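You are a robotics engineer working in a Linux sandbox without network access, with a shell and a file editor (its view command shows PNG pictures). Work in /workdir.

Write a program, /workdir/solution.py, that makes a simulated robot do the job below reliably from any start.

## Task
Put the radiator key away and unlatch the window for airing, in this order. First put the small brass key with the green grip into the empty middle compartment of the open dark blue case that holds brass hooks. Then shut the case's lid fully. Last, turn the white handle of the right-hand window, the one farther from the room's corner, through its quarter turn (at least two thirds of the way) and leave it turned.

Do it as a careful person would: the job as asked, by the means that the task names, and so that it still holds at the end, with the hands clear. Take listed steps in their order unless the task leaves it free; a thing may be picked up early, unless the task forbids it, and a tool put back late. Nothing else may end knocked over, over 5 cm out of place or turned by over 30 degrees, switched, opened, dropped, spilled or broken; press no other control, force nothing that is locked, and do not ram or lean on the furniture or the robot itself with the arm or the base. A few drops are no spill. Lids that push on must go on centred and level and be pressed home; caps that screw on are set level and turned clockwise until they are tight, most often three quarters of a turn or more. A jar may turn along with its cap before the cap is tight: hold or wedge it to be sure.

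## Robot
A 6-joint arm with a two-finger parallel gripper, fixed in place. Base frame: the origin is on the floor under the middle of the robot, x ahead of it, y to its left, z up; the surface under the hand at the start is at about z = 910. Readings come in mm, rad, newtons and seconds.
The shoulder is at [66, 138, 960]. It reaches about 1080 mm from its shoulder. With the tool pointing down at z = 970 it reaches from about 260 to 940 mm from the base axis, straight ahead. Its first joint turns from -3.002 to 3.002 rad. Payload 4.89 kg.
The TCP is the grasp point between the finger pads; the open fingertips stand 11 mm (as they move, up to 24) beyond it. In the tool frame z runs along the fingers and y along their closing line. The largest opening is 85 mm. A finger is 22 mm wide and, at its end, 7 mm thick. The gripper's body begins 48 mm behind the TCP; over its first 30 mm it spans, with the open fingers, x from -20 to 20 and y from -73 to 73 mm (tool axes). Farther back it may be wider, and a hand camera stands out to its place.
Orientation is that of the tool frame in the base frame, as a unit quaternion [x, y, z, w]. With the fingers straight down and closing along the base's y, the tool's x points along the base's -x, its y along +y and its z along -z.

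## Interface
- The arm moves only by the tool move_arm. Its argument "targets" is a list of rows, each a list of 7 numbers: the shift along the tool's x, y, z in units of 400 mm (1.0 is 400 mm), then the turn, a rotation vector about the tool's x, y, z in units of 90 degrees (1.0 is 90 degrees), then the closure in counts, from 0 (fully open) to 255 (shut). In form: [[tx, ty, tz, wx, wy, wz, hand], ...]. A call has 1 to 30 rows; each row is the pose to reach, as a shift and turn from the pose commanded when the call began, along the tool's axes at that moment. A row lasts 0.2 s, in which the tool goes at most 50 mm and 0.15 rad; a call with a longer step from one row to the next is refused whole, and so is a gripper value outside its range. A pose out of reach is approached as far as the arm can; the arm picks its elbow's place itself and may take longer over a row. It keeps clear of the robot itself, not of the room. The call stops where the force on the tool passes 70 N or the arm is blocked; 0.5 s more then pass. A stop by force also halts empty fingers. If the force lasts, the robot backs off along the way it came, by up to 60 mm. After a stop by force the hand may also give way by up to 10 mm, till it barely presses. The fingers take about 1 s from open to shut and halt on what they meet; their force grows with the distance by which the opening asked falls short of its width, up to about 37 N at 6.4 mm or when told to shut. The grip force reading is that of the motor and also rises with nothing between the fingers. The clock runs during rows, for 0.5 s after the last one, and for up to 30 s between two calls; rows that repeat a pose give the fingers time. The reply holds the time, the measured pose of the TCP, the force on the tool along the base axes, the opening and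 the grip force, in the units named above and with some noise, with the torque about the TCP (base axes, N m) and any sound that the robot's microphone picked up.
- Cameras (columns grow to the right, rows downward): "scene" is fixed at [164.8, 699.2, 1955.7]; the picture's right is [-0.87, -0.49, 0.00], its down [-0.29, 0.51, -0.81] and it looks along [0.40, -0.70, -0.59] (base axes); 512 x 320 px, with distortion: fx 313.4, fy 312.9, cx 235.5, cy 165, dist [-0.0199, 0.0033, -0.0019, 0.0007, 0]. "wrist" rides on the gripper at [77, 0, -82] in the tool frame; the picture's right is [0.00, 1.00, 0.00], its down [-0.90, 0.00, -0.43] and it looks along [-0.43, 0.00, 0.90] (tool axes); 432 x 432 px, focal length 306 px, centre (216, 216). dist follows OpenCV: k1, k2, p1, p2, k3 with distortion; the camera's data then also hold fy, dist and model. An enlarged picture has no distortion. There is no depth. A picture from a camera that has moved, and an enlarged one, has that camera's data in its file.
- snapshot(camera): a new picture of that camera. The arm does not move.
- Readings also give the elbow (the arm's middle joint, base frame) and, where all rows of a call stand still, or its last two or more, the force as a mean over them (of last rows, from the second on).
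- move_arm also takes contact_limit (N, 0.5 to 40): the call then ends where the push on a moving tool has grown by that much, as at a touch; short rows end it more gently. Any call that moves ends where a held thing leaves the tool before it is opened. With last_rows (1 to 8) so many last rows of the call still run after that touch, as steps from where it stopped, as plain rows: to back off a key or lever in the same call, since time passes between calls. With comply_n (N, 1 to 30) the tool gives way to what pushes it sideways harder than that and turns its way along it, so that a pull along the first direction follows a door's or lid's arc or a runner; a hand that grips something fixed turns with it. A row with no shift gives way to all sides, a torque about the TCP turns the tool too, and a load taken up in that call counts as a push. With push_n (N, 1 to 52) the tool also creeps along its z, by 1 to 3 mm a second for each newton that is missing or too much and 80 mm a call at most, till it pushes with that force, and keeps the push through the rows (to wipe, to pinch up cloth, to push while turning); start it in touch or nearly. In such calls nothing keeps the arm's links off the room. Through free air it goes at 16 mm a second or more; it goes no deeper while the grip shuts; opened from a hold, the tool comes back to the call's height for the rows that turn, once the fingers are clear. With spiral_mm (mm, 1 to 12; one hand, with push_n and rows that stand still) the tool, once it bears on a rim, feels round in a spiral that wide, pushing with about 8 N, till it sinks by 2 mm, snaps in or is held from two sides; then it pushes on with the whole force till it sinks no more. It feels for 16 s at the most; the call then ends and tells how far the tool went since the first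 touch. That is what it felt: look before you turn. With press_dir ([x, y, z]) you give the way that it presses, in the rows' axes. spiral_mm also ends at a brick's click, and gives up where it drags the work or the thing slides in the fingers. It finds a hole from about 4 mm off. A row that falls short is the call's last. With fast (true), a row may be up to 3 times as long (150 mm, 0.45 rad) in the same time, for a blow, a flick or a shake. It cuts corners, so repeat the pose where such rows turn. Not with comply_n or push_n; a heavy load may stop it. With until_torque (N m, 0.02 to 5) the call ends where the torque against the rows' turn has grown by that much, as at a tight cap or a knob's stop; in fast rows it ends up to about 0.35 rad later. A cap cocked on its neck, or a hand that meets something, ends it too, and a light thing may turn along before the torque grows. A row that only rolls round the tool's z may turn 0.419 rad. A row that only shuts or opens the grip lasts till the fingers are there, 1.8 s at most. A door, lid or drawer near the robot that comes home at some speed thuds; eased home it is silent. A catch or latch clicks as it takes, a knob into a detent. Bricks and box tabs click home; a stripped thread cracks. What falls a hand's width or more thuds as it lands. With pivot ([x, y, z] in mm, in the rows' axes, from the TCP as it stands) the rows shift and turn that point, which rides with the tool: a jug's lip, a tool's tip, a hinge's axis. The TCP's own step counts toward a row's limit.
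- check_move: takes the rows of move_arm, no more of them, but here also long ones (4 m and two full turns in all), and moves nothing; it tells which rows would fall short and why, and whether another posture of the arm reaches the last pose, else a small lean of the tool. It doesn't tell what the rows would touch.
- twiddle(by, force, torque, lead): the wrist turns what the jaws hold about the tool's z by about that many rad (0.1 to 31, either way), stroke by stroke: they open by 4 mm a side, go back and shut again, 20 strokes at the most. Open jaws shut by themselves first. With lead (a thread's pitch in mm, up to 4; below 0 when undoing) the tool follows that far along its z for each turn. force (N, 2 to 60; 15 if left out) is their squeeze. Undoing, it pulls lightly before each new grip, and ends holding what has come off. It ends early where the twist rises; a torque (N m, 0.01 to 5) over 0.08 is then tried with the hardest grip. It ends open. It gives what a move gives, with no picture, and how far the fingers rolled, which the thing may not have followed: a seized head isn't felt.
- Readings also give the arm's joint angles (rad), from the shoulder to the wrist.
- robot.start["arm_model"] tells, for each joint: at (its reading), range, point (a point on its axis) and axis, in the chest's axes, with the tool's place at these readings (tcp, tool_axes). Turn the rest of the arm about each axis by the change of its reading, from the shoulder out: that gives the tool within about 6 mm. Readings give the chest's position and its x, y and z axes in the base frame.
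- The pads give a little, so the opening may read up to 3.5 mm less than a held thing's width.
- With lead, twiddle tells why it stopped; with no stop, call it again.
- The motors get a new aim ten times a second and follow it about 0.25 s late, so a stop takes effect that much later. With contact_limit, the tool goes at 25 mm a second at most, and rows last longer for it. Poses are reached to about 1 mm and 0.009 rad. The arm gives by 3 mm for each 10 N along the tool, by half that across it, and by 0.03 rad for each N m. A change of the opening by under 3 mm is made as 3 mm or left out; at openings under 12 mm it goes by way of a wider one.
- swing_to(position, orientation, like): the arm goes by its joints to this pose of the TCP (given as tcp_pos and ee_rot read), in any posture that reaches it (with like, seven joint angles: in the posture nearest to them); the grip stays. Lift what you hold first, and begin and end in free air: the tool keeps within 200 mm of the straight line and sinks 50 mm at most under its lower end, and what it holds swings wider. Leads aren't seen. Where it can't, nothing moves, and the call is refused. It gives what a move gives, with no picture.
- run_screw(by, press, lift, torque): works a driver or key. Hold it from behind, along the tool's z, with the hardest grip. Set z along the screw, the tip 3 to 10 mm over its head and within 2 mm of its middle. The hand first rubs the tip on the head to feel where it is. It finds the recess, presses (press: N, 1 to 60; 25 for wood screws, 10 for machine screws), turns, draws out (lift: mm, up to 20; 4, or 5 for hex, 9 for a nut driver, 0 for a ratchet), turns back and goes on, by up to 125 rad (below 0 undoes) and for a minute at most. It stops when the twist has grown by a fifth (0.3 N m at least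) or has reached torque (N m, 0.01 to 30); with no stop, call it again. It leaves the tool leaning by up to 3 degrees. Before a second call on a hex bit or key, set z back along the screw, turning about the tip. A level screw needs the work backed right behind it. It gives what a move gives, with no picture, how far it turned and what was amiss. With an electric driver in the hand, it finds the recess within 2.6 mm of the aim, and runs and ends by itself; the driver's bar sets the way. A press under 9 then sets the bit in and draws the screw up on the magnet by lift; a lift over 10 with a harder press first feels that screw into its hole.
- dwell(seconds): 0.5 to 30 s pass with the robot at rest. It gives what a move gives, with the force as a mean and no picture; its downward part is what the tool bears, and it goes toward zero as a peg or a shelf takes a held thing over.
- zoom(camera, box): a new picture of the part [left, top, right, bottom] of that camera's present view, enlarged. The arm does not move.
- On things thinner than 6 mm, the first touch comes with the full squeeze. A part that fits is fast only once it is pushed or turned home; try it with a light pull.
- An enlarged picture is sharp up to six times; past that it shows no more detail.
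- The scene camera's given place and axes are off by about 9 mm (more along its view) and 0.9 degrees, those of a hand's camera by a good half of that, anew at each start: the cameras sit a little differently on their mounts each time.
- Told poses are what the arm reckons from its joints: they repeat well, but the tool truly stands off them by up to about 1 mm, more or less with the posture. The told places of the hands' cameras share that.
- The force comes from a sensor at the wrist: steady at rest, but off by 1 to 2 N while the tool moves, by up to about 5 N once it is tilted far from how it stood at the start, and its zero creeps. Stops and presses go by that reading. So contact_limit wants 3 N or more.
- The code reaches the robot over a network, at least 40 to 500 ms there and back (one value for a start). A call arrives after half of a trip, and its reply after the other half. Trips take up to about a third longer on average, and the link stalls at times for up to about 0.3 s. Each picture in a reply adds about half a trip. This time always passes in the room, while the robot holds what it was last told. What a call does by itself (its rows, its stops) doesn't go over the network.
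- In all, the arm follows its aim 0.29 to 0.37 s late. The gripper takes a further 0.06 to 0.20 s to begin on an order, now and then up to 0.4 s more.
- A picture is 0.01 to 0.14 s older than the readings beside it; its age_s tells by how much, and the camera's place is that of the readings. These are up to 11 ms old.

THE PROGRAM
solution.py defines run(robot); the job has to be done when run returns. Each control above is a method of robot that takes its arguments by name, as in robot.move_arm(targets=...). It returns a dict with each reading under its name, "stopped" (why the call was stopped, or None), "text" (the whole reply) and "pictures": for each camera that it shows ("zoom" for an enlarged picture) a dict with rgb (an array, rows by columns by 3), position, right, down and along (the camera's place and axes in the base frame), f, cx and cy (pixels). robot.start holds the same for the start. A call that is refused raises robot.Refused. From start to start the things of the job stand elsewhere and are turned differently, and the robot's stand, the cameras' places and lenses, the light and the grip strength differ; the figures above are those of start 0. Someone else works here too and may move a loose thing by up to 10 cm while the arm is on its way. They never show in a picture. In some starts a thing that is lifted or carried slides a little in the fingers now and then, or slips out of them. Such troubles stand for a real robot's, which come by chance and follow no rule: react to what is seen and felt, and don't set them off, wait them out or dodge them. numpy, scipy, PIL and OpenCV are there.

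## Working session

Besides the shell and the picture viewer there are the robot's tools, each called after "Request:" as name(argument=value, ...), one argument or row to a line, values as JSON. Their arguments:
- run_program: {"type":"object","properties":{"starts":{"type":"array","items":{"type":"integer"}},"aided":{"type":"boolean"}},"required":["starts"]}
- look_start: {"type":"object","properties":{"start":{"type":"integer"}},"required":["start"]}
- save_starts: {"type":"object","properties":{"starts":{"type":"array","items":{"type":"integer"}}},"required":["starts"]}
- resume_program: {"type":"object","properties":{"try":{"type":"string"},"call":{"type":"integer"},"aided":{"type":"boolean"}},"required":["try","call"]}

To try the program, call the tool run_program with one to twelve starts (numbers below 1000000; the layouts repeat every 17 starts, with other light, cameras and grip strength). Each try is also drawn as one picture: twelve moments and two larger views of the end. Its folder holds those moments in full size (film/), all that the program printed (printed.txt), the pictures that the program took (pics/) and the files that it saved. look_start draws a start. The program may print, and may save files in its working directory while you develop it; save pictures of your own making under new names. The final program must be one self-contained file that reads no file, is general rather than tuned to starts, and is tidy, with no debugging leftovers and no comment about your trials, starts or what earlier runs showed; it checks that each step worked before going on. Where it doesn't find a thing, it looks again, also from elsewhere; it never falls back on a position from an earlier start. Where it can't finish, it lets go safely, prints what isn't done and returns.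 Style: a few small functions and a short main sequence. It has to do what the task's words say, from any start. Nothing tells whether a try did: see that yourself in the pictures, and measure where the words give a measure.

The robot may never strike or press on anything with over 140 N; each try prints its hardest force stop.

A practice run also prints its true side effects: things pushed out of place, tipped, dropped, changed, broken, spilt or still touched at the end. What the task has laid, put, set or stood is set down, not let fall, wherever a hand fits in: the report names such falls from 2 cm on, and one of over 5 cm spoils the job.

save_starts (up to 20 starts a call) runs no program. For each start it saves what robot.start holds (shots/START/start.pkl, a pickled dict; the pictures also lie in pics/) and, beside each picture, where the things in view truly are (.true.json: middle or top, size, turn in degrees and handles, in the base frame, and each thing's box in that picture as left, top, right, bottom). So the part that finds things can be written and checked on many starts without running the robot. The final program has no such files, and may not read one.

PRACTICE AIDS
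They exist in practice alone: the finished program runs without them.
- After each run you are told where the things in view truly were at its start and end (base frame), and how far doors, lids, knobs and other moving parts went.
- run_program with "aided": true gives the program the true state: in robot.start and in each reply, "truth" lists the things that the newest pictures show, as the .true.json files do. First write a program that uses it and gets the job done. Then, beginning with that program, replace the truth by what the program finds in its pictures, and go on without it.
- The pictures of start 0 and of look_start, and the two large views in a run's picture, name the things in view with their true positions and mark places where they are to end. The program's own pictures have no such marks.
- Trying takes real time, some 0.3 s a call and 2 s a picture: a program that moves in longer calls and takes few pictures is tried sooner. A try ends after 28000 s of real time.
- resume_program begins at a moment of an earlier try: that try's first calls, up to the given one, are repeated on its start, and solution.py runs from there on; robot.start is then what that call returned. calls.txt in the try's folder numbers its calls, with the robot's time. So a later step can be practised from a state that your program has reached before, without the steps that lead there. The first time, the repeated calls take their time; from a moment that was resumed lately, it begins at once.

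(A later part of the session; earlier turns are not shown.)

```bash
cd /workdir/dev; cat p1_head.py p2_see.py
```

```text
"""Put the radiator key into the hook case, shut the case and unlatch the right-hand window.

Lengths are in mm and angles in rad. A pose is [x, y, z, yaw, pitch, roll]: with all three angles
zero the fingers point down and the hand camera is on the robot's side.
"""
from itertools import product
from typing import NamedTuple

import cv2
import numpy as np
from scipy.optimize import least_squares, minimize
from scipy.spatial import cKDTree
from scipy.spatial.transform import Rotation

X, Y, Z = np.eye(3)
QUARTER = np.pi / 2
WORKTOP = 910.0                 # height of the worktop
WORKTOP_FRONT = 200.0           # nothing nearer the robot than this stands on it
CASE_FLOOR, LID_TOP = 4, 40     # heights over the worktop
CLEAR = WORKTOP + 245           # a TCP this high passes over the open lid and the work light


class Trouble(Exception):
    """A step cannot be finished."""


class NoRoom(Trouble):
    """The hand cannot get where it should without touching something."""


# ---------------------------------------------------------------- geometry

def turn(vector):
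    return Rotation.from_rotvec(vector).as_matrix()


def tool_axes(pose):
    return turn(Z * pose[3]) @ turn(Y * (pose[4] + np.pi)) @ turn(Z * pose[5])


def wrap(angle):
    return (angle + np.pi) % (2 * np.pi) - np.pi


def block(xs, ys, zs, spacing):
    """Points that fill a box, given by its three ranges."""
    ticks = [np.linspace(a, b, 1 + int(np.ceil((b - a) / spacing))) for a, b in (xs, ys, zs)]
    return np.stack(np.meshgrid(*ticks), -1).reshape(-1, 3)


def tip_length(gap):
    """How far the fingertips stand beyond the TCP: they swing forward as they shut."""
    return np.sqrt(57.1 ** 2 - (gap / 2 - 5) ** 2) - 32.7


def hand_balls(gap):
    """Balls [x, y, z, radius] in the tool frame that cover the fingers, the body and the camera."""
    tip, half = tip_length(gap), gap / 2
    chain = np.array([[7, half + 3.5, tip - 4, 4], [7, half + 4, tip - 13, 4.5], [5, half + 7, tip - 22, 7.5],
                      [5, half + 8, tip - 40, 9], [8, half + 13, tip - 54, 13], [6, 46 + gap / 8, -70, 16],
                      [5, 35, -90, 18]])
    finger = np.vstack([np.linspace(a, b, 3) for a, b in zip(chain, chain[1:])])
    fingers = [finger * [sx, sy, 1, 1] for sx, sy in product((1, -1), repeat=2)]
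    body = np.linspace([0, 0, -95, 39], [0, 0, -260, 42], 9)
    camera = np.linspace([82, 0, -95, 30], [40, 0, -130, 22], 3)
    return np.vstack([*fingers, body, camera])


def shoulder_turn(place):
    """The first joint's angle with the wrist above this place."""
    x, y = place[0] - 60, place[1]
    return np.arctan2(y, x) - np.arcsin(min(134 / np.hypot(x, y), 1))


def hand_pose(place, yaw, pitch=0):
    """A pose over the worktop, its yaw unwrapped so as to lie within the last joint's range."""
    middle = shoulder_turn(place)
    return np.array([*place, middle + wrap(yaw - middle), pitch, 0])


def raised(pose, z):
    """The pose shifted along the fingers to the height z."""
    along = tool_axes(pose)[:, 2]
    return np.r_[pose[:3] + along * (z - pose[2]) / along[2], pose[3:]]


def clearance(obstacles, poses, balls):
    """The least distance from the hand's balls and the wrist to the obstacles, over all the poses."""
    least = np.inf
    for pose in poses:
        axes = tool_axes(pose)
        wrist = pose[:3] - 242 * axes[:, 2]
        side = turn(Z * shoulder_turn(wrist)) @ Y
        knuckle = wrist - 100 * np.cross(axes[:, 2], side)
        middles = np.vstack([pose[:3] + balls[:, :3] @ axes.T, np.linspace(knuckle + 40 * side, knuckle - 170 * side, 6)])
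        least = min(least, (obstacles.query(middles)[0] - np.r_[balls[:, 3], [48] * 6]).min())
    return least


class Case(NamedTuple):
    """The hook case: its middle, heading of its long side (hinge on the left), lid angle."""
    x: float
    y: float
    yaw: float
    lid: float

    def to_base(self, points):
        return np.asarray(points) @ turn(Z * self.yaw).T + [self.x, self.y, WORKTOP]

    def to_own(self, points):
        return (np.asarray(points) - [self.x, self.y, WORKTOP]) @ turn(Z * self.yaw)

    def on_lid(self, points):
        """Points given as [along the hinge, away from the hinge, above the lid], in the base frame."""
        return self.to_base(np.asarray(points) * [1, -1, 1] @ turn(-X * self.lid).T + [0, 67, 38])

    def points(self):
        """Points on the walls, the dividers and the lid."""
        walls = [block((-110, 110), (v, v), (5, 35), 4) for v in (-63.5, 63.5)]
        walls += [block((u, u), (-65, 65), (5, 35), 4) for u in (-108.5, -36.5, 36.5, 108.5)]
        lid = [block((-110, 110), (0, 135), (0, 0), 5), block((-25, 25), (135, 154), (0, 0), 5)]
        return np.vstack([self.to_base(np.vstack(walls)), self.on_lid(np.vstack(lid))])


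class Key(NamedTuple):
    """The radiator key: middle of its green grip and heading of its stem."""
    place: np.ndarray
    yaw: float

    def to_base(self, points):
        return np.asarray(points) @ turn(Z * self.yaw).T + self.place


# ---------------------------------------------------------------- seeing

CAMERA_PLACE = np.array([77, 0, -81])
CAMERA_AXES = np.array([[0, 1, 0], [-0.9026, 0, -0.4305], [-0.4305, 0, 0.9026]]).T


class Camera:
    """The hand camera of one picture; mount is its shift (mm) and tilt (mrad) from the told place."""

    def __init__(self, picture, mount):
        told = np.column_stack([picture["right"], picture["down"], picture["along"]])
        self.place = picture["position"] + told @ mount[:3]
        self.axes = told @ turn([mount[3] / 1000, mount[4] / 1000, 0])
        self.tool = told @ CAMERA_AXES.T
        self.tcp = picture["position"] - self.tool @ CAMERA_PLACE
        self.f, self.centre = picture["f"], np.array([picture["cx"], picture["cy"]]) - 0.5

    def pixels(self, points):
        """Pixel places and depths of points in the base frame."""
        local = (points - self.place) @ self.axes
        return self.centre + self.f * local[..., :2] / np.maximum(local[..., 2:], 1), local[..., 2]

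    def on_level(self, pixel, z):
        """Where the ray through a pixel meets the level z."""
        ray = self.axes @ [*(pixel - self.centre) / self.f, 1]
        return self.place + ray * (z - self.place[2]) / min(ray[2], -1e-3)

    def sample(self, layer, points):
        """A layer of the picture read at a grid of points; 0 outside the picture."""
        where = self.pixels(points)[0].astype(np.float32)
        return cv2.remap(layer.astype(np.float32), where[..., 0], where[..., 1], cv2.INTER_LINEAR)


class View(Camera):
    """A picture with masks of what the fingers leave open and of the colours that matter."""

    def __init__(self, picture, gap, mount, white):
        super().__init__(picture, mount)
        hidden = np.zeros(picture["rgb"].shape[:2], np.uint8)
        balls = hand_balls(gap)
        balls = balls[balls[:, 2] > -80]
        for middle, depth, radius in zip(*self.pixels(self.tcp + balls[:, :3] @ self.tool.T), balls[:, 3]):
            cv2.circle(hidden, middle.astype(int).tolist(), int(self.f * (radius + 2) / depth), 1, -1)
        rgb = cv2.GaussianBlur(picture["rgb"].astype(np.float32), (0, 0), 0.7) / np.float32(white)
        r, g, b = np.moveaxis(rgb, 2, 0)
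        self.open, self.grey, self.warmth = hidden == 0, rgb.mean(2), (r - b) / (r + b + 0.1)
        self.blue = (b - r > 0.012 + 0.12 * self.grey) & (b - g > 0.7 * (g - r)) & self.open
        self.green = (g - r > 0.1 * (g + r + 0.1)) & (b - g < 0.3 * (g - r)) & (b - r > 0.3 * (g - r))
        self.brass = (self.warmth > 0.2) & (r >= g)
        self.orange = self.brass & (r - g > 0.085 * (r + g + 0.1)) & self.open


def white_level(pictures):
    """What a neutral grey as bright as the pale beige worktop reads in these pictures."""
    stack = np.array([picture["rgb"] for picture in pictures])
    level = stack.mean(3)
    return np.median(stack[(level > 0.6 * np.median(level)) & (stack.max(3) < 250)], axis=0) * [0.965, 1, 1.04]


def fingertip_marks(pictures):
    """Top row and innermost column of each open finger: the dark shapes that all pictures share."""
    bright = np.max([cv2.GaussianBlur(picture["rgb"], (0, 0), 0.7) for picture in pictures], axis=(0, 3))
    dark = cv2.morphologyEx(np.uint8(bright < 0.6 * np.median(bright)), cv2.MORPH_OPEN, np.ones((3, 3)))
    dark[:240], dark[:, 200:232] = 0, 0
    labels = cv2.connectedComponents(dark)[1]
    marks = []
    for corner, side in ((labels[400:, :60], 1), (labels[400:, -60:], -1)):
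        rows, columns = np.nonzero(labels == np.bincount(corner[corner > 0], minlength=1).argmax())
        marks += [rows.min() - 0.5, side * ((side * columns[rows < rows.min() + 70]).max() + 0.5)]
    return np.array(marks)


def calibrate(pictures, white):
    """The camera's mount, or None. The fingertips give its shift. The last two pictures, taken
    from one place with the hand turned, give its tilt: they must agree about the worktop."""
    marks = fingertip_marks(pictures)
    tips = np.array([[9, -46, 11], [-10, -42.6, 8], [9, 46, 11], [-10, 42.6, 8]])

    def finger_misfit(mount):
        camera = Camera(pictures[0], mount)
        return camera.pixels(camera.tcp + tips @ camera.tool.T)[0][range(4), [1, 0, 1, 0]] - marks

    mount = least_squares(lambda m: np.r_[finger_misfit(m), m[3:]], np.zeros(5)).x
    if np.abs(finger_misfit(mount)).max() > 5 or np.linalg.norm(mount) > 30:
        return None
    views = [View(picture, 85, mount, white) for picture in pictures[-2:]]
    below = np.r_[views[0].place[:2], WORKTOP]
    grid = below + block((-200, 200), (-200, 200), (0, 0), 2).reshape(201, 201, 3)
    shared = np.prod([view.sample(view.open, grid) > 0.99 for view in views], axis=0)
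    fade = np.minimum(cv2.distanceTransform(np.pad(np.uint8(shared), 1), cv2.DIST_L2, 3)[1:-1, 1:-1] / 12, 1)
    edges = [view.sample(np.hypot(*np.gradient(view.grey)), grid) * fade for view in views]
    slip = 2 * np.array([*cv2.phaseCorrelate(*edges)[0], 0])
    if np.linalg.norm(slip) > 25:
        return mount
    pair = [views[0].pixels(below)[0], views[1].pixels(below + slip)[0]]

    def misfit(m):
        first, second = (Camera(picture, m).on_level(pixel, WORKTOP) for picture, pixel in zip(pictures[-2:], pair))
        return np.r_[finger_misfit(m), first - second, m[3:] / 10]

    return least_squares(misfit, mount).x


BODY = block((-110, 110), (-65, 65), (0, 36), 37)
LID = block((-110, 110), (3, 135), (0, 0), 37)
TAB = block((-25, 25), (134, 153), (-2, 2), 60)


def paint(mask, view, points, value):
    where, depth = view.pixels(points)
    if (depth > 10).sum() > 2:
        cv2.fillConvexPoly(mask, cv2.convexHull(np.int32(where[depth > 10] * 8)), value, shift=3)


def case_outline(view, case):
    """The pixels that would be blue if the case stood so."""
    mask = np.zeros(view.grey.shape, np.uint8)
    paint(mask, view, case.to_base(BODY), 1)
    hinge, above = case.on_lid([[0, 0, 0], [0, 0, 1]])
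    if (view.place - hinge) @ (above - hinge) > 0:
        paint(mask, view, case.on_lid(LID), 0)
    paint(mask, view, case.on_lid(TAB), 1)
    return mask


def case_evidence(view):
    """Per pixel: 1 speaks for the case, -1 against it, 0 where a finger or its contents may hide it."""
    neutral = ~view.open | view.brass | view.green
    return np.select([view.blue, neutral, view.grey < 0.3], [1, 0, -0.2], -1).astype(np.float32)


def case_match(views, case):
    """From 1 down: how well the case accounts for the blue in and next to its outline."""
    agreeing, compared = 0, 0
    for view in views:
        outline, evidence = case_outline(view, case), case_evidence(view)
        beside = view.blue & (cv2.dilate(outline, np.ones((31, 31))) > outline)
        agreeing += (evidence * outline).sum() - 2 * beside.sum()
        compared += np.abs(evidence * outline).sum()
    return agreeing / max(compared, 3000)


def fit_case(views, guesses):
    """Refine the best of the guesses, either way round; None if it doesn't match the blue that shows."""
    evidence = [case_evidence(view) for view in views]
    steps = np.diag([8, 8, 0.08, 0.08])

    def score(case):
        return sum(cv2.sumElems(layer * case_outline(view, case))[0] for view, layer in zip(views, evidence))

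    def refine(case):
        for _ in range(2):
            swung = [case._replace(lid=lid) for lid in np.radians(np.arange(0, 117, 3))]
            case = max([case, *swung], key=lambda other: score(other) - 100 * abs(other.lid - case.lid))
            best = minimize(lambda k: -score(Case(*(case + k @ steps))), np.zeros(4), method="Nelder-Mead",
                            options={"initial_simplex": np.eye(5, 4), "xatol": 0.03, "fatol": 5, "maxfev": 150})
            case = Case(*(case + best.x @ steps))
        return case

    fits = [refine(max(guesses, key=score))]
    for _ in range(2):
        fits.append(refine(fits[-1]._replace(yaw=wrap(fits[-1].yaw + np.pi))))
    case = max(fits, key=score)
    return case if case_match(views, case) > 0.5 else None


def find_case(views):
    """The case, from the biggest dark blue patch over the worktop; None if it isn't there."""
    patches = []
    for view in views:
        _, _, stats, middles = cv2.connectedComponentsWithStats(np.uint8(view.blue))
        patches += [(area, view.on_level(middle, WORKTOP + 20)) for area, middle in zip(stats[1:, 4], middles[1:])]
    patches = [(area, place) for area, place in patches if area > 500 and place[0] > WORKTOP_FRONT]
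    if not patches:
        return None
    x, y, _ = max(patches, key=lambda patch: patch[0])[1]
    tries = product((-35, 0, 35), (-35, 0, 35), np.radians(np.arange(-180, 180, 15)))
    return fit_case(views, [Case(x + dx, y + dy, yaw, 1.7) for dx, dy, yaw in tries])


def stem_contrast(view, key):
    """How much more like brass the picture is where the key's stem should lie than beside it."""
    stem, left, right = (view.sample(view.warmth, key.to_base(block((11, 31), (y - 4, y + 4), (0, 0), 1)[None]))
                         for y in (0, 11, -11))
    return stem.mean() - max(np.median(left), np.median(right))


def find_key(view, case):
    """The key in one picture: a green block of its size with a brass stem; None if it isn't there."""
    count, labels, stats, middles = cv2.connectedComponentsWithStats(np.uint8(view.green))
    keys = []
    for label in range(1, count):
        left, top, width, height, area = stats[label]
        if area < 25 or min(left, top) < 1 or max(left + width, top + height) >= len(labels):
            continue
        inside = (np.abs(case.to_own(view.on_level(middles[label], WORKTOP + 9))[:2]) < [110, 65]).all()
        place = view.on_level(middles[label], WORKTOP + 5 + CASE_FLOOR * inside)
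        grid = place + block((-40, 40), (-40, 40), (0, 0), 1).reshape(81, 81, 3)
        grip = grid[view.sample(labels == label, grid) > 0.5]
        if len(grip) < 200 or place[0] < WORKTOP_FRONT:
            continue
        spread, axes = np.linalg.eigh(np.cov(grip[:, :2].T))
        if np.abs(np.sqrt(12 * spread) - [18, 32]).max() < 8:
            keys += [Key(grip.mean(0), np.arctan2(axes[1, 0], axes[0, 0]) + twist) for twist in (0, np.pi)]
    key = max(keys, key=lambda key: stem_contrast(view, key), default=None)
    return key if key and stem_contrast(view, key) > 0.04 else None


def find_obstacles(views):
    """Points that the orange work light may fill: those that show inside its outline in every view."""
    grid = block((250, 850), (-500, 500), (WORKTOP + 5, WORKTOP + 185), 10).reshape(101, -1, 3)
    inside, outside = 0, 0
    for view in views:
        joined = cv2.morphologyEx(np.uint8(view.orange), cv2.MORPH_OPEN, np.ones((3, 3)))
        joined = cv2.morphologyEx(joined, cv2.MORPH_CLOSE, np.ones((21, 21)))
        outline = np.zeros_like(joined)
        for contour in cv2.findContours(joined, cv2.RETR_EXTERNAL, cv2.CHAIN_APPROX_SIMPLE)[0]:
            if cv2.contourArea(contour) > 600:
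                cv2.fillConvexPoly(outline, cv2.convexHull(contour), 1)
        outline = cv2.dilate(outline, np.ones((5, 5))) > 0
        inside = inside + (view.sample(outline, grid) > 0.5)
        outside = outside + (view.sample(~outline & view.open, grid) > 0.5)
    return grid[(inside >= 2) & (outside == 0)]
```

```bash
cd /workdir/dev; cat p3_handle.py p4_hand.py p5_job.py
```

```text
# The window handle's edges as seen from the room: two ends [right, down] from its pivot, and their depth.
HANDLE_EDGES = [(-8, -10, -8, 97, 0), (8, -10, 8, 97, 0), (-6, -13, 6, -13, 0), (-6, 100, 6, 100, 0),
                (-34, -8, -13, -8, 16), (-34, 8, -13, 8, 16), (-36, -6, -36, 6, 16)]


def edge_layer(view, place, direction):
    """Where the picture has edges, however faint, that are crossed by going this way at this place."""
    step = view.pixels(place + direction)[0] - view.pixels(place)[0]
    down, right = np.gradient(np.log(view.grey + 0.1))
    slope = np.abs(right * step[0] + down * step[1]) / np.linalg.norm(step)
    return cv2.GaussianBlur(np.float32(np.minimum(slope / 0.05, 1) * view.open), (0, 0), 0.7)


def edge_vote(layer, edge, step):
    """For each place of the pivot: -1 to 1, by how much more edge lies on this one than beside it."""
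    left, top, right, bottom = np.array(edge[:4]) / step
    line = cv2.blur(layer, (int(right - left) | 1, int(bottom - top) | 1))
    middle = np.array([left + right, top + bottom]) / 2
    aside = np.array([0, 7] if top == bottom else [7, 0]) / step
    on, before, after = (cv2.warpAffine(line, np.c_[np.eye(2), side * aside - middle], layer.shape[::-1])
                         for side in (0, -1, 1))
    return np.tanh((on - (before + after) / 2) / 0.3)


def match_handle(views, middle, reach, step, angle=0):
    """How well the handle, turned by angle on a window that faces the robot, fits at best within
    reach (x, y, z) of middle, and the point of its pivot that lies in the bar."""
    rightward, downward = turn(-X * angle) @ -Y, turn(-X * angle) @ -Z
    right, down = np.meshgrid(*(np.arange(-far - 110, far + 111, step) for far in reach[1:]))
    sheet = middle + right[..., None] * rightward + down[..., None] * downward
    allowed = (np.abs(right) <= reach[1]) & (np.abs(down) <= reach[2])
    layers = [[edge_layer(view, middle, way) for way in (downward, rightward)] for view in views]
    best = (-np.inf, None)
    for depth in np.arange(-reach[0], reach[0] + 1, 2 * step):
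        votes = []
        for view, pair in zip(views, layers):
            planes = {back: [view.sample(layer, sheet + X * (depth + back)) for layer in pair] for back in (0, 16)}
            votes += [edge_vote(planes[edge[4]][edge[1] != edge[3]], edge, step) for edge in HANDLE_EDGES]
        fit = np.where(allowed, np.mean(votes, axis=0), -np.inf)
        if fit.max() > best[0]:
            best = (fit.max(), sheet[np.unravel_index(fit.argmax(), fit.shape)] + X * depth)
    return best


# ---------------------------------------------------------------- moving

def between(poses, mm, rad):
    """The poses along a path, without its first one, in steps no longer than given."""
    steps = []
    for start, end in zip(poses, poses[1:]):
        change = np.subtract(end, start)
        count = max(np.linalg.norm(change[:3]) / mm, np.abs(change[3:]).sum() / rad, 1)
        steps += list(np.linspace(start, end, 1 + int(np.ceil(count)))[1:])
    return steps


class Hand:
    """The arm, its gripper and its camera, commanded in the base frame."""

    def __init__(self, robot):
        self.robot, self.reply, self.opening = robot, robot.start, 85
        heading = -Rotation.from_quat(self.reply["ee_rot"]).apply(X)
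        self.pose = hand_pose(self.reply["tcp_pos"], np.arctan2(heading[1], heading[0]))
        self.mount, self.white = None, None

    @property
    def gap(self):
        return self.reply["finger_gap"]

    @property
    def holding(self):
        return self.opening == 0 and self.gap > 5

    def rows(self, poses):
        axes = Rotation.from_quat(self.reply["ee_rot"]).as_matrix()
        return [[*((pose[:3] - self.reply["tcp_pos"]) @ axes / 400).tolist(),
                 *(Rotation.from_matrix(axes.T @ tool_axes(pose)).as_rotvec() / QUARTER).tolist(), self.counts()]
                for pose in poses]

    def counts(self):
        return int(np.clip(3 * (85 - self.opening), 0, 255))

    def reaches(self, *path):
        steps = between([self.pose, *path], 200, 0.8)
        return "would fall short" not in self.robot.check_move(targets=self.rows(steps))

    def travel(self, path, speed, **guard):
        """Follow a path at speed (mm/s); returns why it was stopped, or None."""
        steps = between([self.pose, *path], speed / 5, 0.12)
        for first in range(0, len(steps), 29):
            part = steps[first:first + 29]
            self.reply = self.robot.move_arm(targets=self.rows(part + part[-1:]), **guard)
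            place, axes = self.reply["tcp_pos"], Rotation.from_quat(self.reply["ee_rot"]).as_matrix()
            nearest = min(between([self.pose, *part], 5, 0.02), key=lambda pose: (
                np.linalg.norm(pose[:3] - place) + 100 * np.linalg.norm(tool_axes(pose) - axes)))
            self.pose = np.r_[place, nearest[3:] if self.reply["stopped"] else part[-1][3:]]
            if self.reply["stopped"]:
                return self.reply["stopped"]
        return None

    def move(self, *path, speed=200, **guard):
        stopped = self.travel(path, speed, **guard)
        if stopped or np.linalg.norm(self.pose[:3] - path[-1][:3]) > 8:
            raise Trouble(stopped or "a pose was out of reach")

    def touch(self, pose, speed=10, force=5):
        """Feel the way down to a pose and a little beyond; returns how far above it something was met."""
        near, beyond = raised(pose, min(pose[2] + 12, self.pose[2])), raised(pose, pose[2] - 7)
        path = [raised(pose, self.pose[2]), near, *between([near, beyond], speed / 5, 1)]
        return self.pose[2] - pose[2] if self.travel(path, 25, contact_limit=force) else -np.inf

    def rise(self, speed=150):
        if self.pose[2] < CLEAR - 5:
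            self.move(raised(self.pose, CLEAR), speed=speed)

    def grip(self, opening):
        self.opening = opening
        self.reply = self.robot.move_arm(targets=[[0, 0, 0, 0, 0, 0, self.counts()]] * 2)

    def picture(self):
        return self.robot.snapshot(camera="wrist")["pictures"]["wrist"]

    def view(self, picture=None):
        return View(picture or self.picture(), self.gap, self.mount, self.white)

    def pictures_from(self, poses):
        pictures = []
        for pose in poses:
            self.move(np.array(pose, float))
            pictures.append(self.picture())
        return pictures


def camera_at(place, yaw, pitch):
    """The pose that puts the hand camera at this place."""
    pose = np.array([*place, yaw, pitch, 0], float)
    pose[:3] -= tool_axes(pose) @ CAMERA_PLACE
    return pose


def wrist_strain(pose):
    """A small cost for turning the last joint, and a large one near its end."""
    angle = abs(pose[3] - shoulder_turn(pose))
    return angle / 2 + 50 * max(angle - 2.7, 0)


def best_reachable(hand, options):
    """Of options (room, cost, path, choice), the choice of the best one whose path the arm can follow."""
    options = sorted(options, key=lambda option: option[1] - min(option[0], 20) - min(option[0], 8))
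    for _, _, path, choice in [option for option in options if option[0] > 2][:30]:
        if hand.reaches(*path):
            return choice
    raise NoRoom("there is no room for the hand")


# ---------------------------------------------------------------- the worktop

SURVEYS = [
    [camera_at((390, 180, 1470), 0, 0.14), camera_at((390, -140, 1470), 0, 0.14),
     camera_at((500, 20, 1420), -0.7, 0.25), camera_at((500, 20, 1420), 0.7, 0.25)],
    [camera_at((480, 300, 1400), 0, 0.2), camera_at((480, -300, 1400), 0, 0.2),
     camera_at((330, 0, 1450), -0.7, 0.1), camera_at((330, 0, 1450), 0.7, 0.1)],
]


class Worktop:
    """What was last seen of the case, the key and the work light."""

    def __init__(self):
        self.case, self.key, self.light = None, None, np.zeros((0, 3))

    def obstacles(self):
        return cKDTree(np.vstack([self.case.points(), self.light]))

    def key_stowed(self):
        ends = self.case.to_own(self.key.to_base([[0, 0, 0], [25, 0, 0]]))
        return (np.abs(ends[:, :2]) < [35, 62]).all()

    def survey(self, hand, need_key):
        """Look over the whole worktop, from other places too if something isn't found."""
        hand.grip(85)
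        for poses in SURVEYS:
            pictures = hand.pictures_from(poses)
            if hand.mount is None:
                hand.white = white_level(pictures)
                hand.mount = calibrate(pictures, hand.white)
            if hand.mount is None:
                continue
            views = [hand.view(picture) for picture in pictures]
            self.case, self.light = find_case(views), find_obstacles(views)
            if self.case:
                self.key = next(filter(None, (find_key(view, self.case) for view in views[::-1])), None)
                if self.key or not need_key:
                    return
        raise Trouble("the key wasn't found" if self.case else "the case wasn't found")

    def watch_case(self, hand):
        """Look at the case from above its front half and place it anew; returns that view."""
        for _ in range(3):
            if self.case is None:
                self.survey(hand, need_key=False)
            place = self.case.to_base([0, -10, CLEAR - WORKTOP + 45])
            hand.move(min((hand_pose(place, self.case.yaw + twist) for twist in (0, np.pi)), key=wrist_strain))
            view, before = hand.view(), self.case
            self.case = fit_case([view], [before]) or find_case([view])
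            if self.case and np.abs(self.case.to_base(BODY) - before.to_base(BODY)).max() < 20:
                return view
        raise Trouble("the case doesn't stay put")


# ---------------------------------------------------------------- step 1: the key

KEY_BALLS = np.array([[0, -11, 0, 8], [0, 0, 0, 8], [0, 11, 0, 8], [14, 0, 0, 5], [27, 0, 0, 5]])
GRASPS = [(0, 32), (np.pi, 32), (QUARTER, 40), (-QUARTER, 40)]      # the hand's yaw from the stem, width held


def grasp_pose(key, twist, width, pitch):
    """The pose with the fingers shut round the key and their tips just off what it lies on."""
    pose = hand_pose(key.to_base([11.6 if width == 40 else 0, 0, 0]), key.yaw + twist, pitch)
    tips = tool_axes(pose) @ [-5 * np.sign(pitch), 0, tip_length(width)]
    pose[:3] -= tips + Z * (4 - 6 * abs(np.sin(pitch)))
    return pose


def way_down(pose):
    return between([raised(pose, CLEAR), pose], 25, 1)


def plan_grasp(hand, top):
    """The grasp, and the opening before it, that keep best clear of the case, its lid and the light."""
    obstacles, options = top.obstacles(), []
    for (twist, width), pitch, slack in product(GRASPS, np.radians(np.arange(-30, 41, 10)), (14, 8)):
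        pose = grasp_pose(top.key, twist, width, pitch)
        room = clearance(obstacles, way_down(pose), np.vstack([hand_balls(width), hand_balls(width + slack)]))
        cost = 40 * pitch ** 2 + width / 2 - 1.2 * slack + wrist_strain(pose)
        options.append((room, cost, [raised(pose, CLEAR), pose], ((twist, width, pitch), width + slack)))
    return best_reachable(hand, options)


def approach_key(hand, top):
    """Come down to just above the key, checking on the way that it still lies there."""
    for _ in range(4):
        grasp, hand.opening = plan_grasp(hand, top)
        for height in (CLEAR - WORKTOP, 130, 65):
            hand.move(raised(grasp_pose(top.key, *grasp), WORKTOP + height), speed=150 if height > 200 else 80)
            before, top.key = top.key, find_key(hand.view(), top.case)
            if top.key is None:
                raise Trouble("the key is no longer seen where it was")
            if np.linalg.norm(top.key.place - before.place) > 8 or abs(wrap(top.key.yaw - before.yaw)) > 0.25:
                break
        else:
            return grasp
        hand.rise()
    raise Trouble("the key doesn't stay put")


def pick_key(hand, top):
    """Shut the fingers on the key; returns its balls in the tool frame."""
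    twist, width, pitch = approach_key(hand, top)
    pose = grasp_pose(top.key, twist, width, pitch)
    lift = (tip_length(width) - tip_length(hand.gap)) * np.cos(pitch) + 1
    on_hooks = top.key.place[2] > WORKTOP + 5 + CASE_FLOOR / 2
    if not -6 < hand.touch(raised(pose, pose[2] - lift)) < (9 if on_hooks else 5):
        raise Trouble("the fingers didn't come down beside the key")
    hand.move(raised(pose, hand.pose[2] + lift), speed=20)
    hand.grip(0)
    if abs(hand.gap - width) > 4:
        raise Trouble("the fingers didn't shut on the key")
    return np.c_[(top.key.to_base(KEY_BALLS[:, :3]) - pose[:3]) @ tool_axes(pose), KEY_BALLS[:, 3]]


def plan_release(hand, top, held, balls):
    """The pose that rests the held key in the middle compartment with the most room all round."""
    obstacles, options = top.obstacles(), []
    for along, across, twist in product((-10, -5, 0, 5, 10), range(0, -30, -4), np.arange(4) * QUARTER):
        spot = top.case.to_base([along, across, CASE_FLOOR + 5])
        pose = hand_pose(spot, top.case.yaw + twist, np.clip(hand.pose[4], -0.35, 0.35))
        middles = held[:, :3] @ tool_axes(pose).T
        pose[:3] -= [*middles[1, :2], middles[:, 2].min()]
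        cost = abs(across) / 20 + wrist_strain(pose) + abs(pose[3] - hand.pose[3])
        options.append((clearance(obstacles, way_down(pose)[::-2], balls), cost, [raised(pose, CLEAR), pose], pose))
    return best_reachable(hand, options)


def low_path(top, start, end, balls):
    """The lowest way from one pose to just above another that keeps well clear of everything."""
    obstacles = top.obstacles()
    for z in np.linspace(WORKTOP + 85, CLEAR, 6):
        across = [raised(start, z), raised(end, z)]
        if clearance(obstacles, between(across, 15, 0.15), balls) > 14:
            break
    return [*across, raised(end, end[2] + 42)]


def set_down(hand, pose):
    """Lower the key till it is felt to rest at this pose, and only then let it go."""
    if not -7 < hand.touch(pose) < 18 and hand.holding:
        raise Trouble("the key didn't come to rest at the height expected")
    hand.grip(hand.gap + 7)
    hand.move(raised(hand.pose, max(hand.pose[2], pose[2] + 45)), speed=50)
    hand.rise()


def carry_key(hand, top, held):
    """Set the held key down in the middle compartment or, failing that, where it came from."""
    origin, balls = hand.pose, np.vstack([hand_balls(hand.gap + 7), held])
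    goal = plan_release(hand, top, held, balls)
    try:
        hand.move(*low_path(top, origin, goal, balls), speed=150)
        if case_match([hand.view()], top.case) < 0.5:
            raise Trouble("the case is no longer seen where it was")
        set_down(hand, goal)
    except Trouble:
        if hand.holding:
            hand.rise()
            hand.move(raised(origin, CLEAR), raised(origin, origin[2] + 60), speed=150)
            set_down(hand, origin)
        raise


def stow_key(hand, top):
    top.survey(hand, need_key=True)
    top.watch_case(hand)
    try:
        carry_key(hand, top, pick_key(hand, top))
    except NoRoom:
        if hand.holding or not top.key_stowed():
            raise
    top.key = find_key(top.watch_case(hand), top.case)
    if top.key is None:
        top.survey(hand, need_key=True)
    if not top.key_stowed():
        raise Trouble("the key doesn't lie in the middle compartment")


# ---------------------------------------------------------------- step 2: the lid

PUSH_RADIUS = 120       # from the hinge to where the fingertips push


def lid_path(case, quarter):
    """Poses of the shut fingers: down behind the lid, then round with it till it is nearly shut."""
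    back, thickness = turn(Z * case.yaw) @ Y, 11 if quarter % 2 else 7.5
    angles = np.arange(min(case.lid, QUARTER), 0.15, -0.08)
    tips = [case._replace(lid=angle).on_lid([0, PUSH_RADIUS, 2]) + back * thickness for angle in [*angles, 0.09]]
    behind = max((case.on_lid([0, 154, 2]) - tips[0]) @ back + thickness + 6, 0) + 12
    places = np.array([tips[0] + back * behind, *tips]) + Z * tip_length(0)
    angles = hand_pose(places[len(places) // 2], case.yaw + quarter * QUARTER)[3:]
    poses = [np.r_[place, angles] for place in places]
    return [raised(poses[0], CLEAR), *poses]


def shut_lid(hand, top):
    top.watch_case(hand)
    hand.grip(0)
    light, options = cKDTree(np.vstack([top.light, [0, 0, 0]])), []
    for quarter in range(4):
        path = lid_path(top.case, quarter)
        cost = 3 * (quarter % 2) + max(map(wrist_strain, path))
        options.append((clearance(light, path, hand_balls(0)), cost, path, path))
    path = best_reachable(hand, options)
    hand.move(path[0])
    hand.move(*path[1:], speed=50)
    height = hand.touch(raised(path[-1], WORKTOP + LID_TOP + tip_length(0)), speed=3.5, force=8)
    hand.rise()
    hand.grip(85)
    lid = top.case._replace(lid=0).on_lid(block((-100, 100), (10, 125), (2, 2), 5)[None])
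    view = hand.view()
    if abs(height) > 3 or view.sample(view.blue, lid).mean() > 0.25:
        raise Trouble("the lid isn't shut")


# ---------------------------------------------------------------- step 3: the window handle

WINDOW_VIEWS = [[(650, y, z, 0, -1.35, 0) for y in ys] for ys, z in (((-30, 170), 1440), ((300, 80), 1500),
                                                                     ((0, -200), 1380))]


def handle_views(hand, pivot):
    """Two close views of the handle, one from each side."""
    poses = [np.array([0, 0, 0, yaw, -1.45, 0]) for yaw in (-0.35, 0.35)]
    poses = [np.r_[pivot - 20 * Z - 155 * tool_axes(pose)[:, 2], pose[3:]] for pose in poses]
    return [hand.view(picture) for picture in hand.pictures_from(poses)]


def find_handle(hand):
    """The pivot of the right-hand window's handle; the one by the corner is far to the left of the search."""
    hand.move(np.array([520, 50, WORKTOP + 400, 0, 0, 0]))
    for poses in WINDOW_VIEWS:
        views = [hand.view(picture) for picture in hand.pictures_from(poses)]
        fit, pivot = match_handle(views, np.array([1000, *np.mean(poses, axis=0)[1:3]]), (120, 250, 150), 2)
        if fit > 0.6:
            fit, pivot = match_handle(handle_views(hand, pivot), pivot, (20, 12, 12), 1)
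            if fit > 0.65:
                return pivot
    raise Trouble("the window handle wasn't found")


def handle_angle(hand, pivot):
    hand.opening = 85
    views = handle_views(hand, pivot)
    fits = {angle: match_handle(views, pivot, (0, 4, 4), 2, angle)[0] for angle in np.radians(np.arange(0, 91, 3))}
    return max(fits, key=fits.get)


def on_handle(pivot, angle, back=0):
    """The pose that holds the handle's bar, with the fingertips short of the window's frame."""
    return np.r_[pivot + turn(-X * angle) @ [-11 - back, 0, -55], 0, -QUARTER, -angle]


def swing_handle(hand, pivot, angle):
    hand.opening = 44
    hand.move(on_handle(pivot, angle, back=90), on_handle(pivot, angle, back=35), speed=120)
    hand.move(on_handle(pivot, angle), speed=20, contact_limit=6)
    hand.grip(0)
    if abs(hand.gap - 16) < 4:
        hand.travel([on_handle(pivot, a) for a in np.linspace(angle, QUARTER, 24)], 25, contact_limit=25)
    hand.grip(44)
    hand.move(hand.pose - [90, 0, 0, 0, 0, 0], speed=80)


def turn_handle(hand):
    pivot, angle = find_handle(hand), 0
    for _ in range(3):
        swing_handle(hand, pivot, angle)
        angle = handle_angle(hand, pivot)
        if angle > np.radians(75):
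            return
    raise Trouble("the handle isn't turned far enough")


# ---------------------------------------------------------------- the job

def back_off(hand):
    """Let go of whatever is held, the key only once it rests on something, and get clear."""
    if hand.pose[4] < -1:
        hand.grip(max(44, hand.gap))
        hand.travel([np.r_[min(hand.pose[0], 850), hand.pose[1:]]], 80)
        return
    if hand.holding:
        hand.touch(raised(hand.pose, WORKTOP + 20))
        hand.grip(hand.gap + 8)
    hand.travel([raised(hand.pose, max(hand.pose[2], CLEAR))], 100)


def attempt(hand, step, tries):
    for _ in range(tries):
        try:
            step()
            return True
        except (Trouble, hand.robot.Refused) as trouble:
            print(f"Trouble: {trouble}")
            back_off(hand)
    return False


def run(robot):
    hand, top = Hand(robot), Worktop()
    steps = [("put the key into the case", lambda: stow_key(hand, top), 6),
             ("shut the lid", lambda: shut_lid(hand, top), 3),
             ("turn the window handle", lambda: turn_handle(hand), 2)]
    for number, (_, step, tries) in enumerate(steps):
        if not attempt(hand, step, tries):
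            print("Not done:", "; ".join(words for words, _, _ in steps[number:]))
            return
    print("Done: the key is in the case, the lid is shut and the handle is turned.")
```

Request:
run_program(
  starts=[2000,2001,2002,2003,2004,2005,2006,2007],
  aided=true,
)

```text
start 2000: the program ran to its end; ended at 207 s after 94 calls; force stops 0; side effects: none; picture: runs/015_start2000/film.png
truly, at the start (base frame, mm): radiator key middle [621.0, 101.0, 915.0], turned 18.0 degrees; hook case middle [376.0, -142.0, 928.0], turned -180.0 degrees; hook case lid middle [376.0, -222.0, 1016.0], turned to 100.0 degrees (shut 0.0, open 115.0); second window handle middle [1018.0, 32.0, 1448.0], turned to 0.0 degrees (shut 0.0, open 90.0); work light middle [662.0, -96.0, 995.0], turned -70.0 degrees; battery pack middle [688.0, -86.0, 953.0], turned -70.0 degrees; cup hook middle [447.0, -108.0, 917.0], turned -177.0 degrees; cup hook middle [447.0, -141.0, 917.0], turned -180.0 degrees
truly, at the end (base frame, mm): hook case middle [376.0, -142.0, 928.0], turned -180.0 degrees; hook case lid middle [376.0, -140.0, 949.0], turned to -0.0 degrees (shut 0.0, open 115.0); second window handle middle [1018.0, 1.0, 1471.0], turned to 89.1 degrees (shut 0.0, open 90.0); second window middle [1066.0, -192.0, 1459.0], turned to 0.0 degrees (shut 0.0, open 55.0)
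truly, parts that move: hook case lid turns from 0 (shut) to 115 (open) degrees: 100 at the start, -0 to 100 on the way, -0 at the end; second window handle turns from 0 (shut) to 90 (open) degrees: 0 at the start, 0 to 89.1 on the way, 89.1 at the end; work light switch turns from -7 (shut) to 7 (open) degrees: -7 at the start, -7 to -7 on the way, -7 at the end; sink tap turns from 0 (shut) to 60 (open) degrees: 0 at the start, 0 to 0 on the way, 0 at the end; second window turns from 0 (shut) to 55 (open) degrees: 0 at the start, 0 to 0 on the way, 0 at the end
Trouble: injected slip
Done: the key is in the case, the lid is shut and the handle is turned.

start 2001: the program ran to its end; ended at 179 s after 86 calls; force stops 0; side effects: none; picture: runs/015_start2001/film.png
truly, at the start (base frame, mm): radiator key middle [360.0, 19.0, 915.0], turned -4.0 degrees; hook case middle [378.0, -204.0, 928.0], turned -7.0 degrees; hook case lid middle [387.0, -125.0, 1016.0], turned to 100.0 degrees (shut 0.0, open 115.0); second window handle middle [1018.0, 32.0, 1448.0], turned to 0.0 degrees (shut 0.0, open 90.0); work light switch middle [611.0, -114.0, 1084.0], turned to -7.0 degrees (shut -7.0, open 7.0); work light middle [662.0, -96.0, 995.0], turned -70.0 degrees; battery pack middle [688.0, -86.0, 953.0], turned -70.0 degrees
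truly, at the end (base frame, mm): hook case middle [378.0, -204.0, 928.0], turned -7.0 degrees; hook case lid middle [378.0, -206.0, 949.0], turned to -0.0 degrees (shut 0.0, open 115.0); second window handle middle [1019.0, 1.0, 1471.0], turned to 89.3 degrees (shut 0.0, open 90.0); second window middle [1066.0, -192.0, 1459.0], turned to 0.1 degrees (shut 0.0, open 55.0)
truly, parts that move: hook case lid turns from 0 (shut) to 115 (open) degrees: 100 at the start, -0 to 100 on the way, -0 at the end; second window handle turns from 0 (shut) to 90 (open) degrees: 0 at the start, 0 to 89.3 on the way, 89.3 at the end; work light switch turns from -7 (shut) to 7 (open) degrees: -7 at the start, -7 to -7 on the way, -7 at the end; left window unit door turns from 0 (shut) to 100 (open) degrees: 0 at the start, 0 to 0 on the way, 0 at the end; second window turns from 0 (shut) to 55 (open) degrees: 0 at the start, 0 to 0.1 on the way, 0.1 at the end
Trouble: injected slip
Done: the key is in the case, the lid is shut and the handle is turned.

start 2002: the program ran to its end; ended at 209 s after 91 calls; force stops 0; side effects: none; picture: runs/015_start2002/film.png
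truly, at the start (base frame, mm): radiator key middle [533.0, 296.0, 915.0], turned 159.0 degrees; hook case middle [417.0, -33.0, 928.0], turned 148.0 degrees; hook case lid middle [374.0, -100.0, 1016.0], turned to 100.0 degrees (shut 0.0, open 115.0); second window handle middle [1018.0, 182.0, 1448.0], turned to 0.0 degrees (shut 0.0, open 90.0); work light switch middle [611.0, 36.0, 1084.0], turned to -7.0 degrees (shut -7.0, open 7.0); work light middle [662.0, 54.0, 995.0], turned -70.0 degrees; battery pack middle [688.0, 64.0, 953.0], turned -70.0 degrees; cup hook middle [366.0, 22.0, 917.0], turned 146.0 degrees; cup hook middle [495.0, -42.0, 917.0], turned 150.0 degrees; cup hook middle [477.0, -70.0, 917.0], turned 148.0 degrees
truly, at the end (base frame, mm): hook case middle [417.0, -33.0, 928.0], turned 148.0 degrees; hook case lid middle [418.0, -31.0, 949.0], turned to -0.0 degrees (shut 0.0, open 115.0); second window handle middle [1018.0, 151.0, 1471.0], turned to 89.5 degrees (shut 0.0, open 90.0); second window middle [1066.0, -42.0, 1459.0], turned to 0.0 degrees (shut 0.0, open 55.0)
truly, parts that move: hook case lid turns from 0 (shut) to 115 (open) degrees: 100 at the start, -0 to 100.1 on the way, -0 at the end; second window handle turns from 0 (shut) to 90 (open) degrees: 0 at the start, 0 to 89.5 on the way, 89.5 at the end; work light switch turns from -7 (shut) to 7 (open) degrees: -7 at the start, -7 to -7 on the way, -7 at the end; laser measure key slides from 0 (shut) to 4 (open) mm: -0 at the start, -0 to -0 on the way, -0 at the end; second window turns from 0 (shut) to 55 (open) degrees: 0 at the start, 0 to 0 on the way, 0 at the end
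Trouble: the fingers didn't shut on the key
Trouble: injected slip
Done: the key is in the case, the lid is shut and the handle is turned.

start 2003: the program ran to its end; ended at 186 s after 86 calls; force stops 0; side effects: none; picture: runs/015_start2003/film.png
truly, at the start (base frame, mm): radiator key middle [425.0, 130.0, 915.0], turned 40.0 degrees; hook case middle [445.0, -93.0, 928.0], turned -67.0 degrees; hook case lid middle [519.0, -62.0, 1016.0], turned to 100.0 degrees (shut 0.0, open 115.0); second window handle middle [1018.0, 132.0, 1448.0], turned to 0.0 degrees (shut 0.0, open 90.0); work light switch middle [611.0, -14.0, 1084.0], turned to -7.0 degrees (shut -7.0, open 7.0); work light middle [662.0, 4.0, 995.0], turned -70.0 degrees; battery pack middle [688.0, 14.0, 953.0], turned -70.0 degrees; cup hook middle [449.0, -14.0, 917.0], turned -70.0 degrees; cup hook middle [417.0, -28.0, 917.0], turned -67.0 degrees; cup hook middle [387.0, -41.0, 917.0], turned -65.0 degrees
truly, at the end (base frame, mm): hook case middle [445.0, -93.0, 928.0], turned -67.0 degrees; hook case lid middle [443.0, -94.0, 949.0], turned to -0.0 degrees (shut 0.0, open 115.0); second window handle middle [1018.0, 101.0, 1471.0], turned to 89.5 degrees (shut 0.0, open 90.0); second window middle [1066.0, -92.0, 1459.0], turned to 0.0 degrees (shut 0.0, open 55.0)
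truly, parts that move: hook case lid turns from 0 (shut) to 115 (open) degrees: 100 at the start, -0 to 100.1 on the way, -0 at the end; second window handle turns from 0 (shut) to 90 (open) degrees: 0 at the start, 0 to 89.5 on the way, 89.5 at the end; work light switch turns from -7 (shut) to 7 (open) degrees: -7 at the start, -7 to -7 on the way, -7 at the end; laser measure key slides from 0 (shut) to 4 (open) mm: -0 at the start, -0 to -0 on the way, -0 at the end; damp meter switch turns from -7 (shut) to 7 (open) degrees: -7 at the start, -7 to -7 on the way, -7 at the end; second window turns from 0 (shut) to 55 (open) degrees: 0 at the start, 0 to 0 on the way, 0 at the end
Trouble: injected slip
Done: the key is in the case, the lid is shut and the handle is turned.

start 2004: the program ran to its end; ended at 178 s after 86 calls; force stops 0; side effects: none; picture: runs/015_start2004/film.png
truly, at the start (base frame, mm): radiator key middle [417.0, 17.0, 915.0], turned 107.0 degrees; hook case middle [406.0, -301.0, 928.0], turned 92.0 degrees; hook case lid middle [326.0, -304.0, 1016.0], turned to 100.0 degrees (shut 0.0, open 115.0); second window handle middle [1018.0, 32.0, 1448.0], turned to 0.0 degrees (shut 0.0, open 90.0); work light switch middle [611.0, -114.0, 1084.0], turned to -7.0 degrees (shut -7.0, open 7.0); work light middle [662.0, -96.0, 995.0], turned -70.0 degrees; battery pack middle [688.0, -86.0, 953.0], turned -70.0 degrees; cup hook middle [422.0, -228.0, 917.0], turned 90.0 degrees
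truly, at the end (base frame, mm): hook case middle [406.0, -301.0, 928.0], turned 92.0 degrees; hook case lid middle [408.0, -301.0, 949.0], turned to -0.0 degrees (shut 0.0, open 115.0); second window handle middle [1018.0, 1.0, 1471.0], turned to 88.8 degrees (shut 0.0, open 90.0); second window middle [1066.0, -192.0, 1459.0], turned to 0.0 degrees (shut 0.0, open 55.0)
truly, parts that move: hook case lid turns from 0 (shut) to 115 (open) degrees: 100 at the start, -0 to 100 on the way, -0 at the end; second window handle turns from 0 (shut) to 90 (open) degrees: 0 at the start, 0 to 88.8 on the way, 88.8 at the end; work light switch turns from -7 (shut) to 7 (open) degrees: -7 at the start, -7 to -7 on the way, -7 at the end; laser measure key slides from 0 (shut) to 4 (open) mm: -0 at the start, -0 to -0 on the way, -0 at the end; damp meter switch turns from -7 (shut) to 7 (open) degrees: -7 at the start, -7 to -7 on the way, -7 at the end; second window turns from 0 (shut) to 55 (open) degrees: 0 at the start, 0 to 0 on the way, 0 at the end
Trouble: injected slip
Done: the key is in the case, the lid is shut and the handle is turned.

start 2005: the program ran to its end; ended at 114 s after 67 calls; force stops 0; side effects: none; picture: runs/015_start2005/film.png
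truly, at the start (base frame, mm): radiator key middle [606.0, 251.0, 915.0], turned 97.0 degrees; hook case middle [368.0, 61.0, 928.0], turned -136.0 degrees; hook case lid middle [423.0, 3.0, 1016.0], turned to 100.0 degrees (shut 0.0, open 115.0); second window handle middle [968.0, 182.0, 1448.0], turned to 0.0 degrees (shut 0.0, open 90.0); work light switch middle [561.0, 36.0, 1084.0], turned to -7.0 degrees (shut -7.0, open 7.0); cup hook middle [396.0, 134.0, 917.0], turned -134.0 degrees; cup hook middle [418.0, 111.0, 917.0], turned -136.0 degrees; cup hook middle [443.0, 86.0, 917.0], turned -139.0 degrees; cup hook middle [303.0, 25.0, 917.0], turned -138.0 degrees; work light middle [612.0, 54.0, 995.0], turned -70.0 degrees; cup hook middle [331.0, -4.0, 917.0], turned -135.0 degrees; battery pack middle [638.0, 64.0, 953.0], turned -70.0 degrees
truly, at the end (base frame, mm): radiator key middle [365.0, 73.0, 919.0], turned 134.0 degrees; hook case middle [368.0, 61.0, 928.0], turned -136.0 degrees; hook case lid middle [423.0, 3.0, 1016.0], turned to 100.0 degrees (shut 0.0, open 115.0); second window handle middle [968.0, 182.0, 1448.0], turned to 0.0 degrees (shut 0.0, open 90.0); cup hook middle [303.0, 25.0, 917.0], turned -138.0 degrees; cup hook middle [331.0, -4.0, 917.0], turned -135.0 degrees; cup hook middle [396.0, 134.0, 917.0], turned -134.0 degrees; cup hook middle [418.0, 111.0, 917.0], turned -136.0 degrees; cup hook middle [443.0, 86.0, 917.0], turned -139.0 degrees; work light switch middle [561.0, 36.0, 1084.0], turned to -7.0 degrees (shut -7.0, open 7.0); work light middle [612.0, 54.0, 995.0], turned -70.0 degrees; battery pack middle [638.0, 64.0, 953.0], turned -70.0 degrees; duster middle [633.0, -202.0, 913.0], its own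 corners [[507.0, -104.0, 913.0], [532.0, -320.0, 914.0], [751.0, -296.0, 914.0], [726.0, -80.0, 914.0]], 100% lying open
truly, parts that move: hook case lid turns from 0 (shut) to 115 (open) degrees: 100 at the start, 100 to 100 on the way, 100 at the end; second window handle turns from 0 (shut) to 90 (open) degrees: 0 at the start, 0 to 0 on the way, 0 at the end; work light switch turns from -7 (shut) to 7 (open) degrees: -7 at the start, -7 to -7 on the way, -7 at the end; sink tap turns from 0 (shut) to 60 (open) degrees: 0 at the start, 0 to 0 on the way, 0 at the end
Trouble: injected slip
Trouble: stopped in row 6: the arm was blocked (upper arm on something outside); the commanded pose is now the measured one
Trouble: stopped in row 2: the arm was blocked; the commanded pose is now the measured one
Trouble: stopped in row 2: the arm was blocked; the commanded pose is now the measured one
Trouble: stopped in row 2: the arm was blocked; the commanded pose is now the measured one
Trouble: stopped in row 2: the arm was blocked (upper arm on something outside); the commanded pose is now the measured one
Not done: put the key into the case; shut the lid; turn the window handle

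start 2006: the program ran to its end; ended at 198 s after 86 calls; force stops 0; side effects: sill key was dropped, not set down; picture: runs/015_start2006/film.png
truly, at the start (base frame, mm): radiator key middle [355.0, 67.0, 915.0], turned -5.0 degrees; hook case middle [434.0, -80.0, 928.0], turned 5.0 degrees; hook case lid middle [427.0, -1.0, 1016.0], turned to 100.0 degrees (shut 0.0, open 115.0); second window handle middle [1018.0, 32.0, 1448.0], turned to 0.0 degrees (shut 0.0, open 90.0); work light middle [662.0, -96.0, 995.0], turned -70.0 degrees; cup hook middle [508.0, -93.0, 917.0], turned 3.0 degrees; battery pack middle [688.0, -86.0, 953.0], turned -70.0 degrees; cup hook middle [364.0, -87.0, 917.0], turned 5.0 degrees; cup hook middle [366.0, -119.0, 917.0], turned 7.0 degrees
truly, at the end (base frame, mm): hook case middle [435.0, -80.0, 928.0], turned 5.0 degrees; hook case lid middle [436.0, -82.0, 949.0], turned to -0.0 degrees (shut 0.0, open 115.0); second window handle middle [1018.0, 1.0, 1471.0], turned to 89.6 degrees (shut 0.0, open 90.0); second window middle [1066.0, -192.0, 1459.0], turned to 0.0 degrees (shut 0.0, open 55.0)
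truly, parts that move: hook case lid turns from 0 (shut) to 115 (open) degrees: 100 at the start, -0 to 100.1 on the way, -0 at the end; second window handle turns from 0 (shut) to 90 (open) degrees: 0 at the start, 0 to 89.6 on the way, 89.6 at the end; work light switch turns from -7 (shut) to 7 (open) degrees: -7 at the start, -7 to -7 on the way, -7 at the end; laser measure key slides from 0 (shut) to 4 (open) mm: -0 at the start, -0 to -0 on the way, -0 at the end; left window unit door turns from 0 (shut) to 100 (open) degrees: 0 at the start, 0 to 0 on the way, 0 at the end; second window turns from 0 (shut) to 55 (open) degrees: 0 at the start, 0 to 0 on the way, 0 at the end
Trouble: injected slip
Done: the key is in the case, the lid is shut and the handle is turned.

start 2007: the program ran to its end; ended at 177 s after 86 calls; force stops 0; side effects: none; picture: runs/015_start2007/film.png
truly, at the start (base frame, mm): radiator key middle [611.0, 128.0, 915.0], turned 138.0 degrees; hook case middle [449.0, 109.0, 928.0], turned 113.0 degrees; hook case lid middle [376.0, 78.0, 1016.0], turned to 100.0 degrees (shut 0.0, open 115.0); second window handle middle [1018.0, 32.0, 1448.0], turned to 0.0 degrees (shut 0.0, open 90.0); cup hook middle [438.0, 183.0, 917.0], turned 111.0 degrees; cup hook middle [401.0, 167.0, 917.0], turned 114.0 degrees; cup hook middle [507.0, 57.0, 917.0], turned 115.0 degrees; cup hook middle [478.0, 44.0, 917.0], turned 113.0 degrees; work light switch middle [611.0, -114.0, 1084.0], turned to -7.0 degrees (shut -7.0, open 7.0); cup hook middle [446.0, 30.0, 917.0], turned 111.0 degrees; work light middle [662.0, -96.0, 995.0], turned -70.0 degrees; battery pack middle [688.0, -86.0, 953.0], turned -70.0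 degrees; sink tap middle [835.0, 374.0, 992.0], turned to 0.0 degrees (shut 0.0, open 60.0)
truly, at the end (base frame, mm): hook case lid middle [451.0, 110.0, 949.0], turned to -0.0 degrees (shut 0.0, open 115.0); second window handle middle [1019.0, 1.0, 1471.0], turned to 89.4 degrees (shut 0.0, open 90.0); second window middle [1066.0, -192.0, 1459.0], turned to 0.2 degrees (shut 0.0, open 55.0)
truly, parts that move: hook case lid turns from 0 (shut) to 115 (open) degrees: 100 at the start, -0 to 100 on the way, -0 at the end; second window handle turns from 0 (shut) to 90 (open) degrees: 0 at the start, 0 to 89.4 on the way, 89.4 at the end; work light switch turns from -7 (shut) to 7 (open) degrees: -7 at the start, -7 to -7 on the way, -7 at the end; sink tap turns from 0 (shut) to 60 (open) degrees: 0 at the start, 0 to 0 on the way, 0 at the end; second window turns from 0 (shut) to 55 (open) degrees: 0 at the start, 0 to 0.2 on the way, 0.2 at the end
Trouble: injected slip
Done: the key is in the case, the lid is shut and the handle is turned.
```

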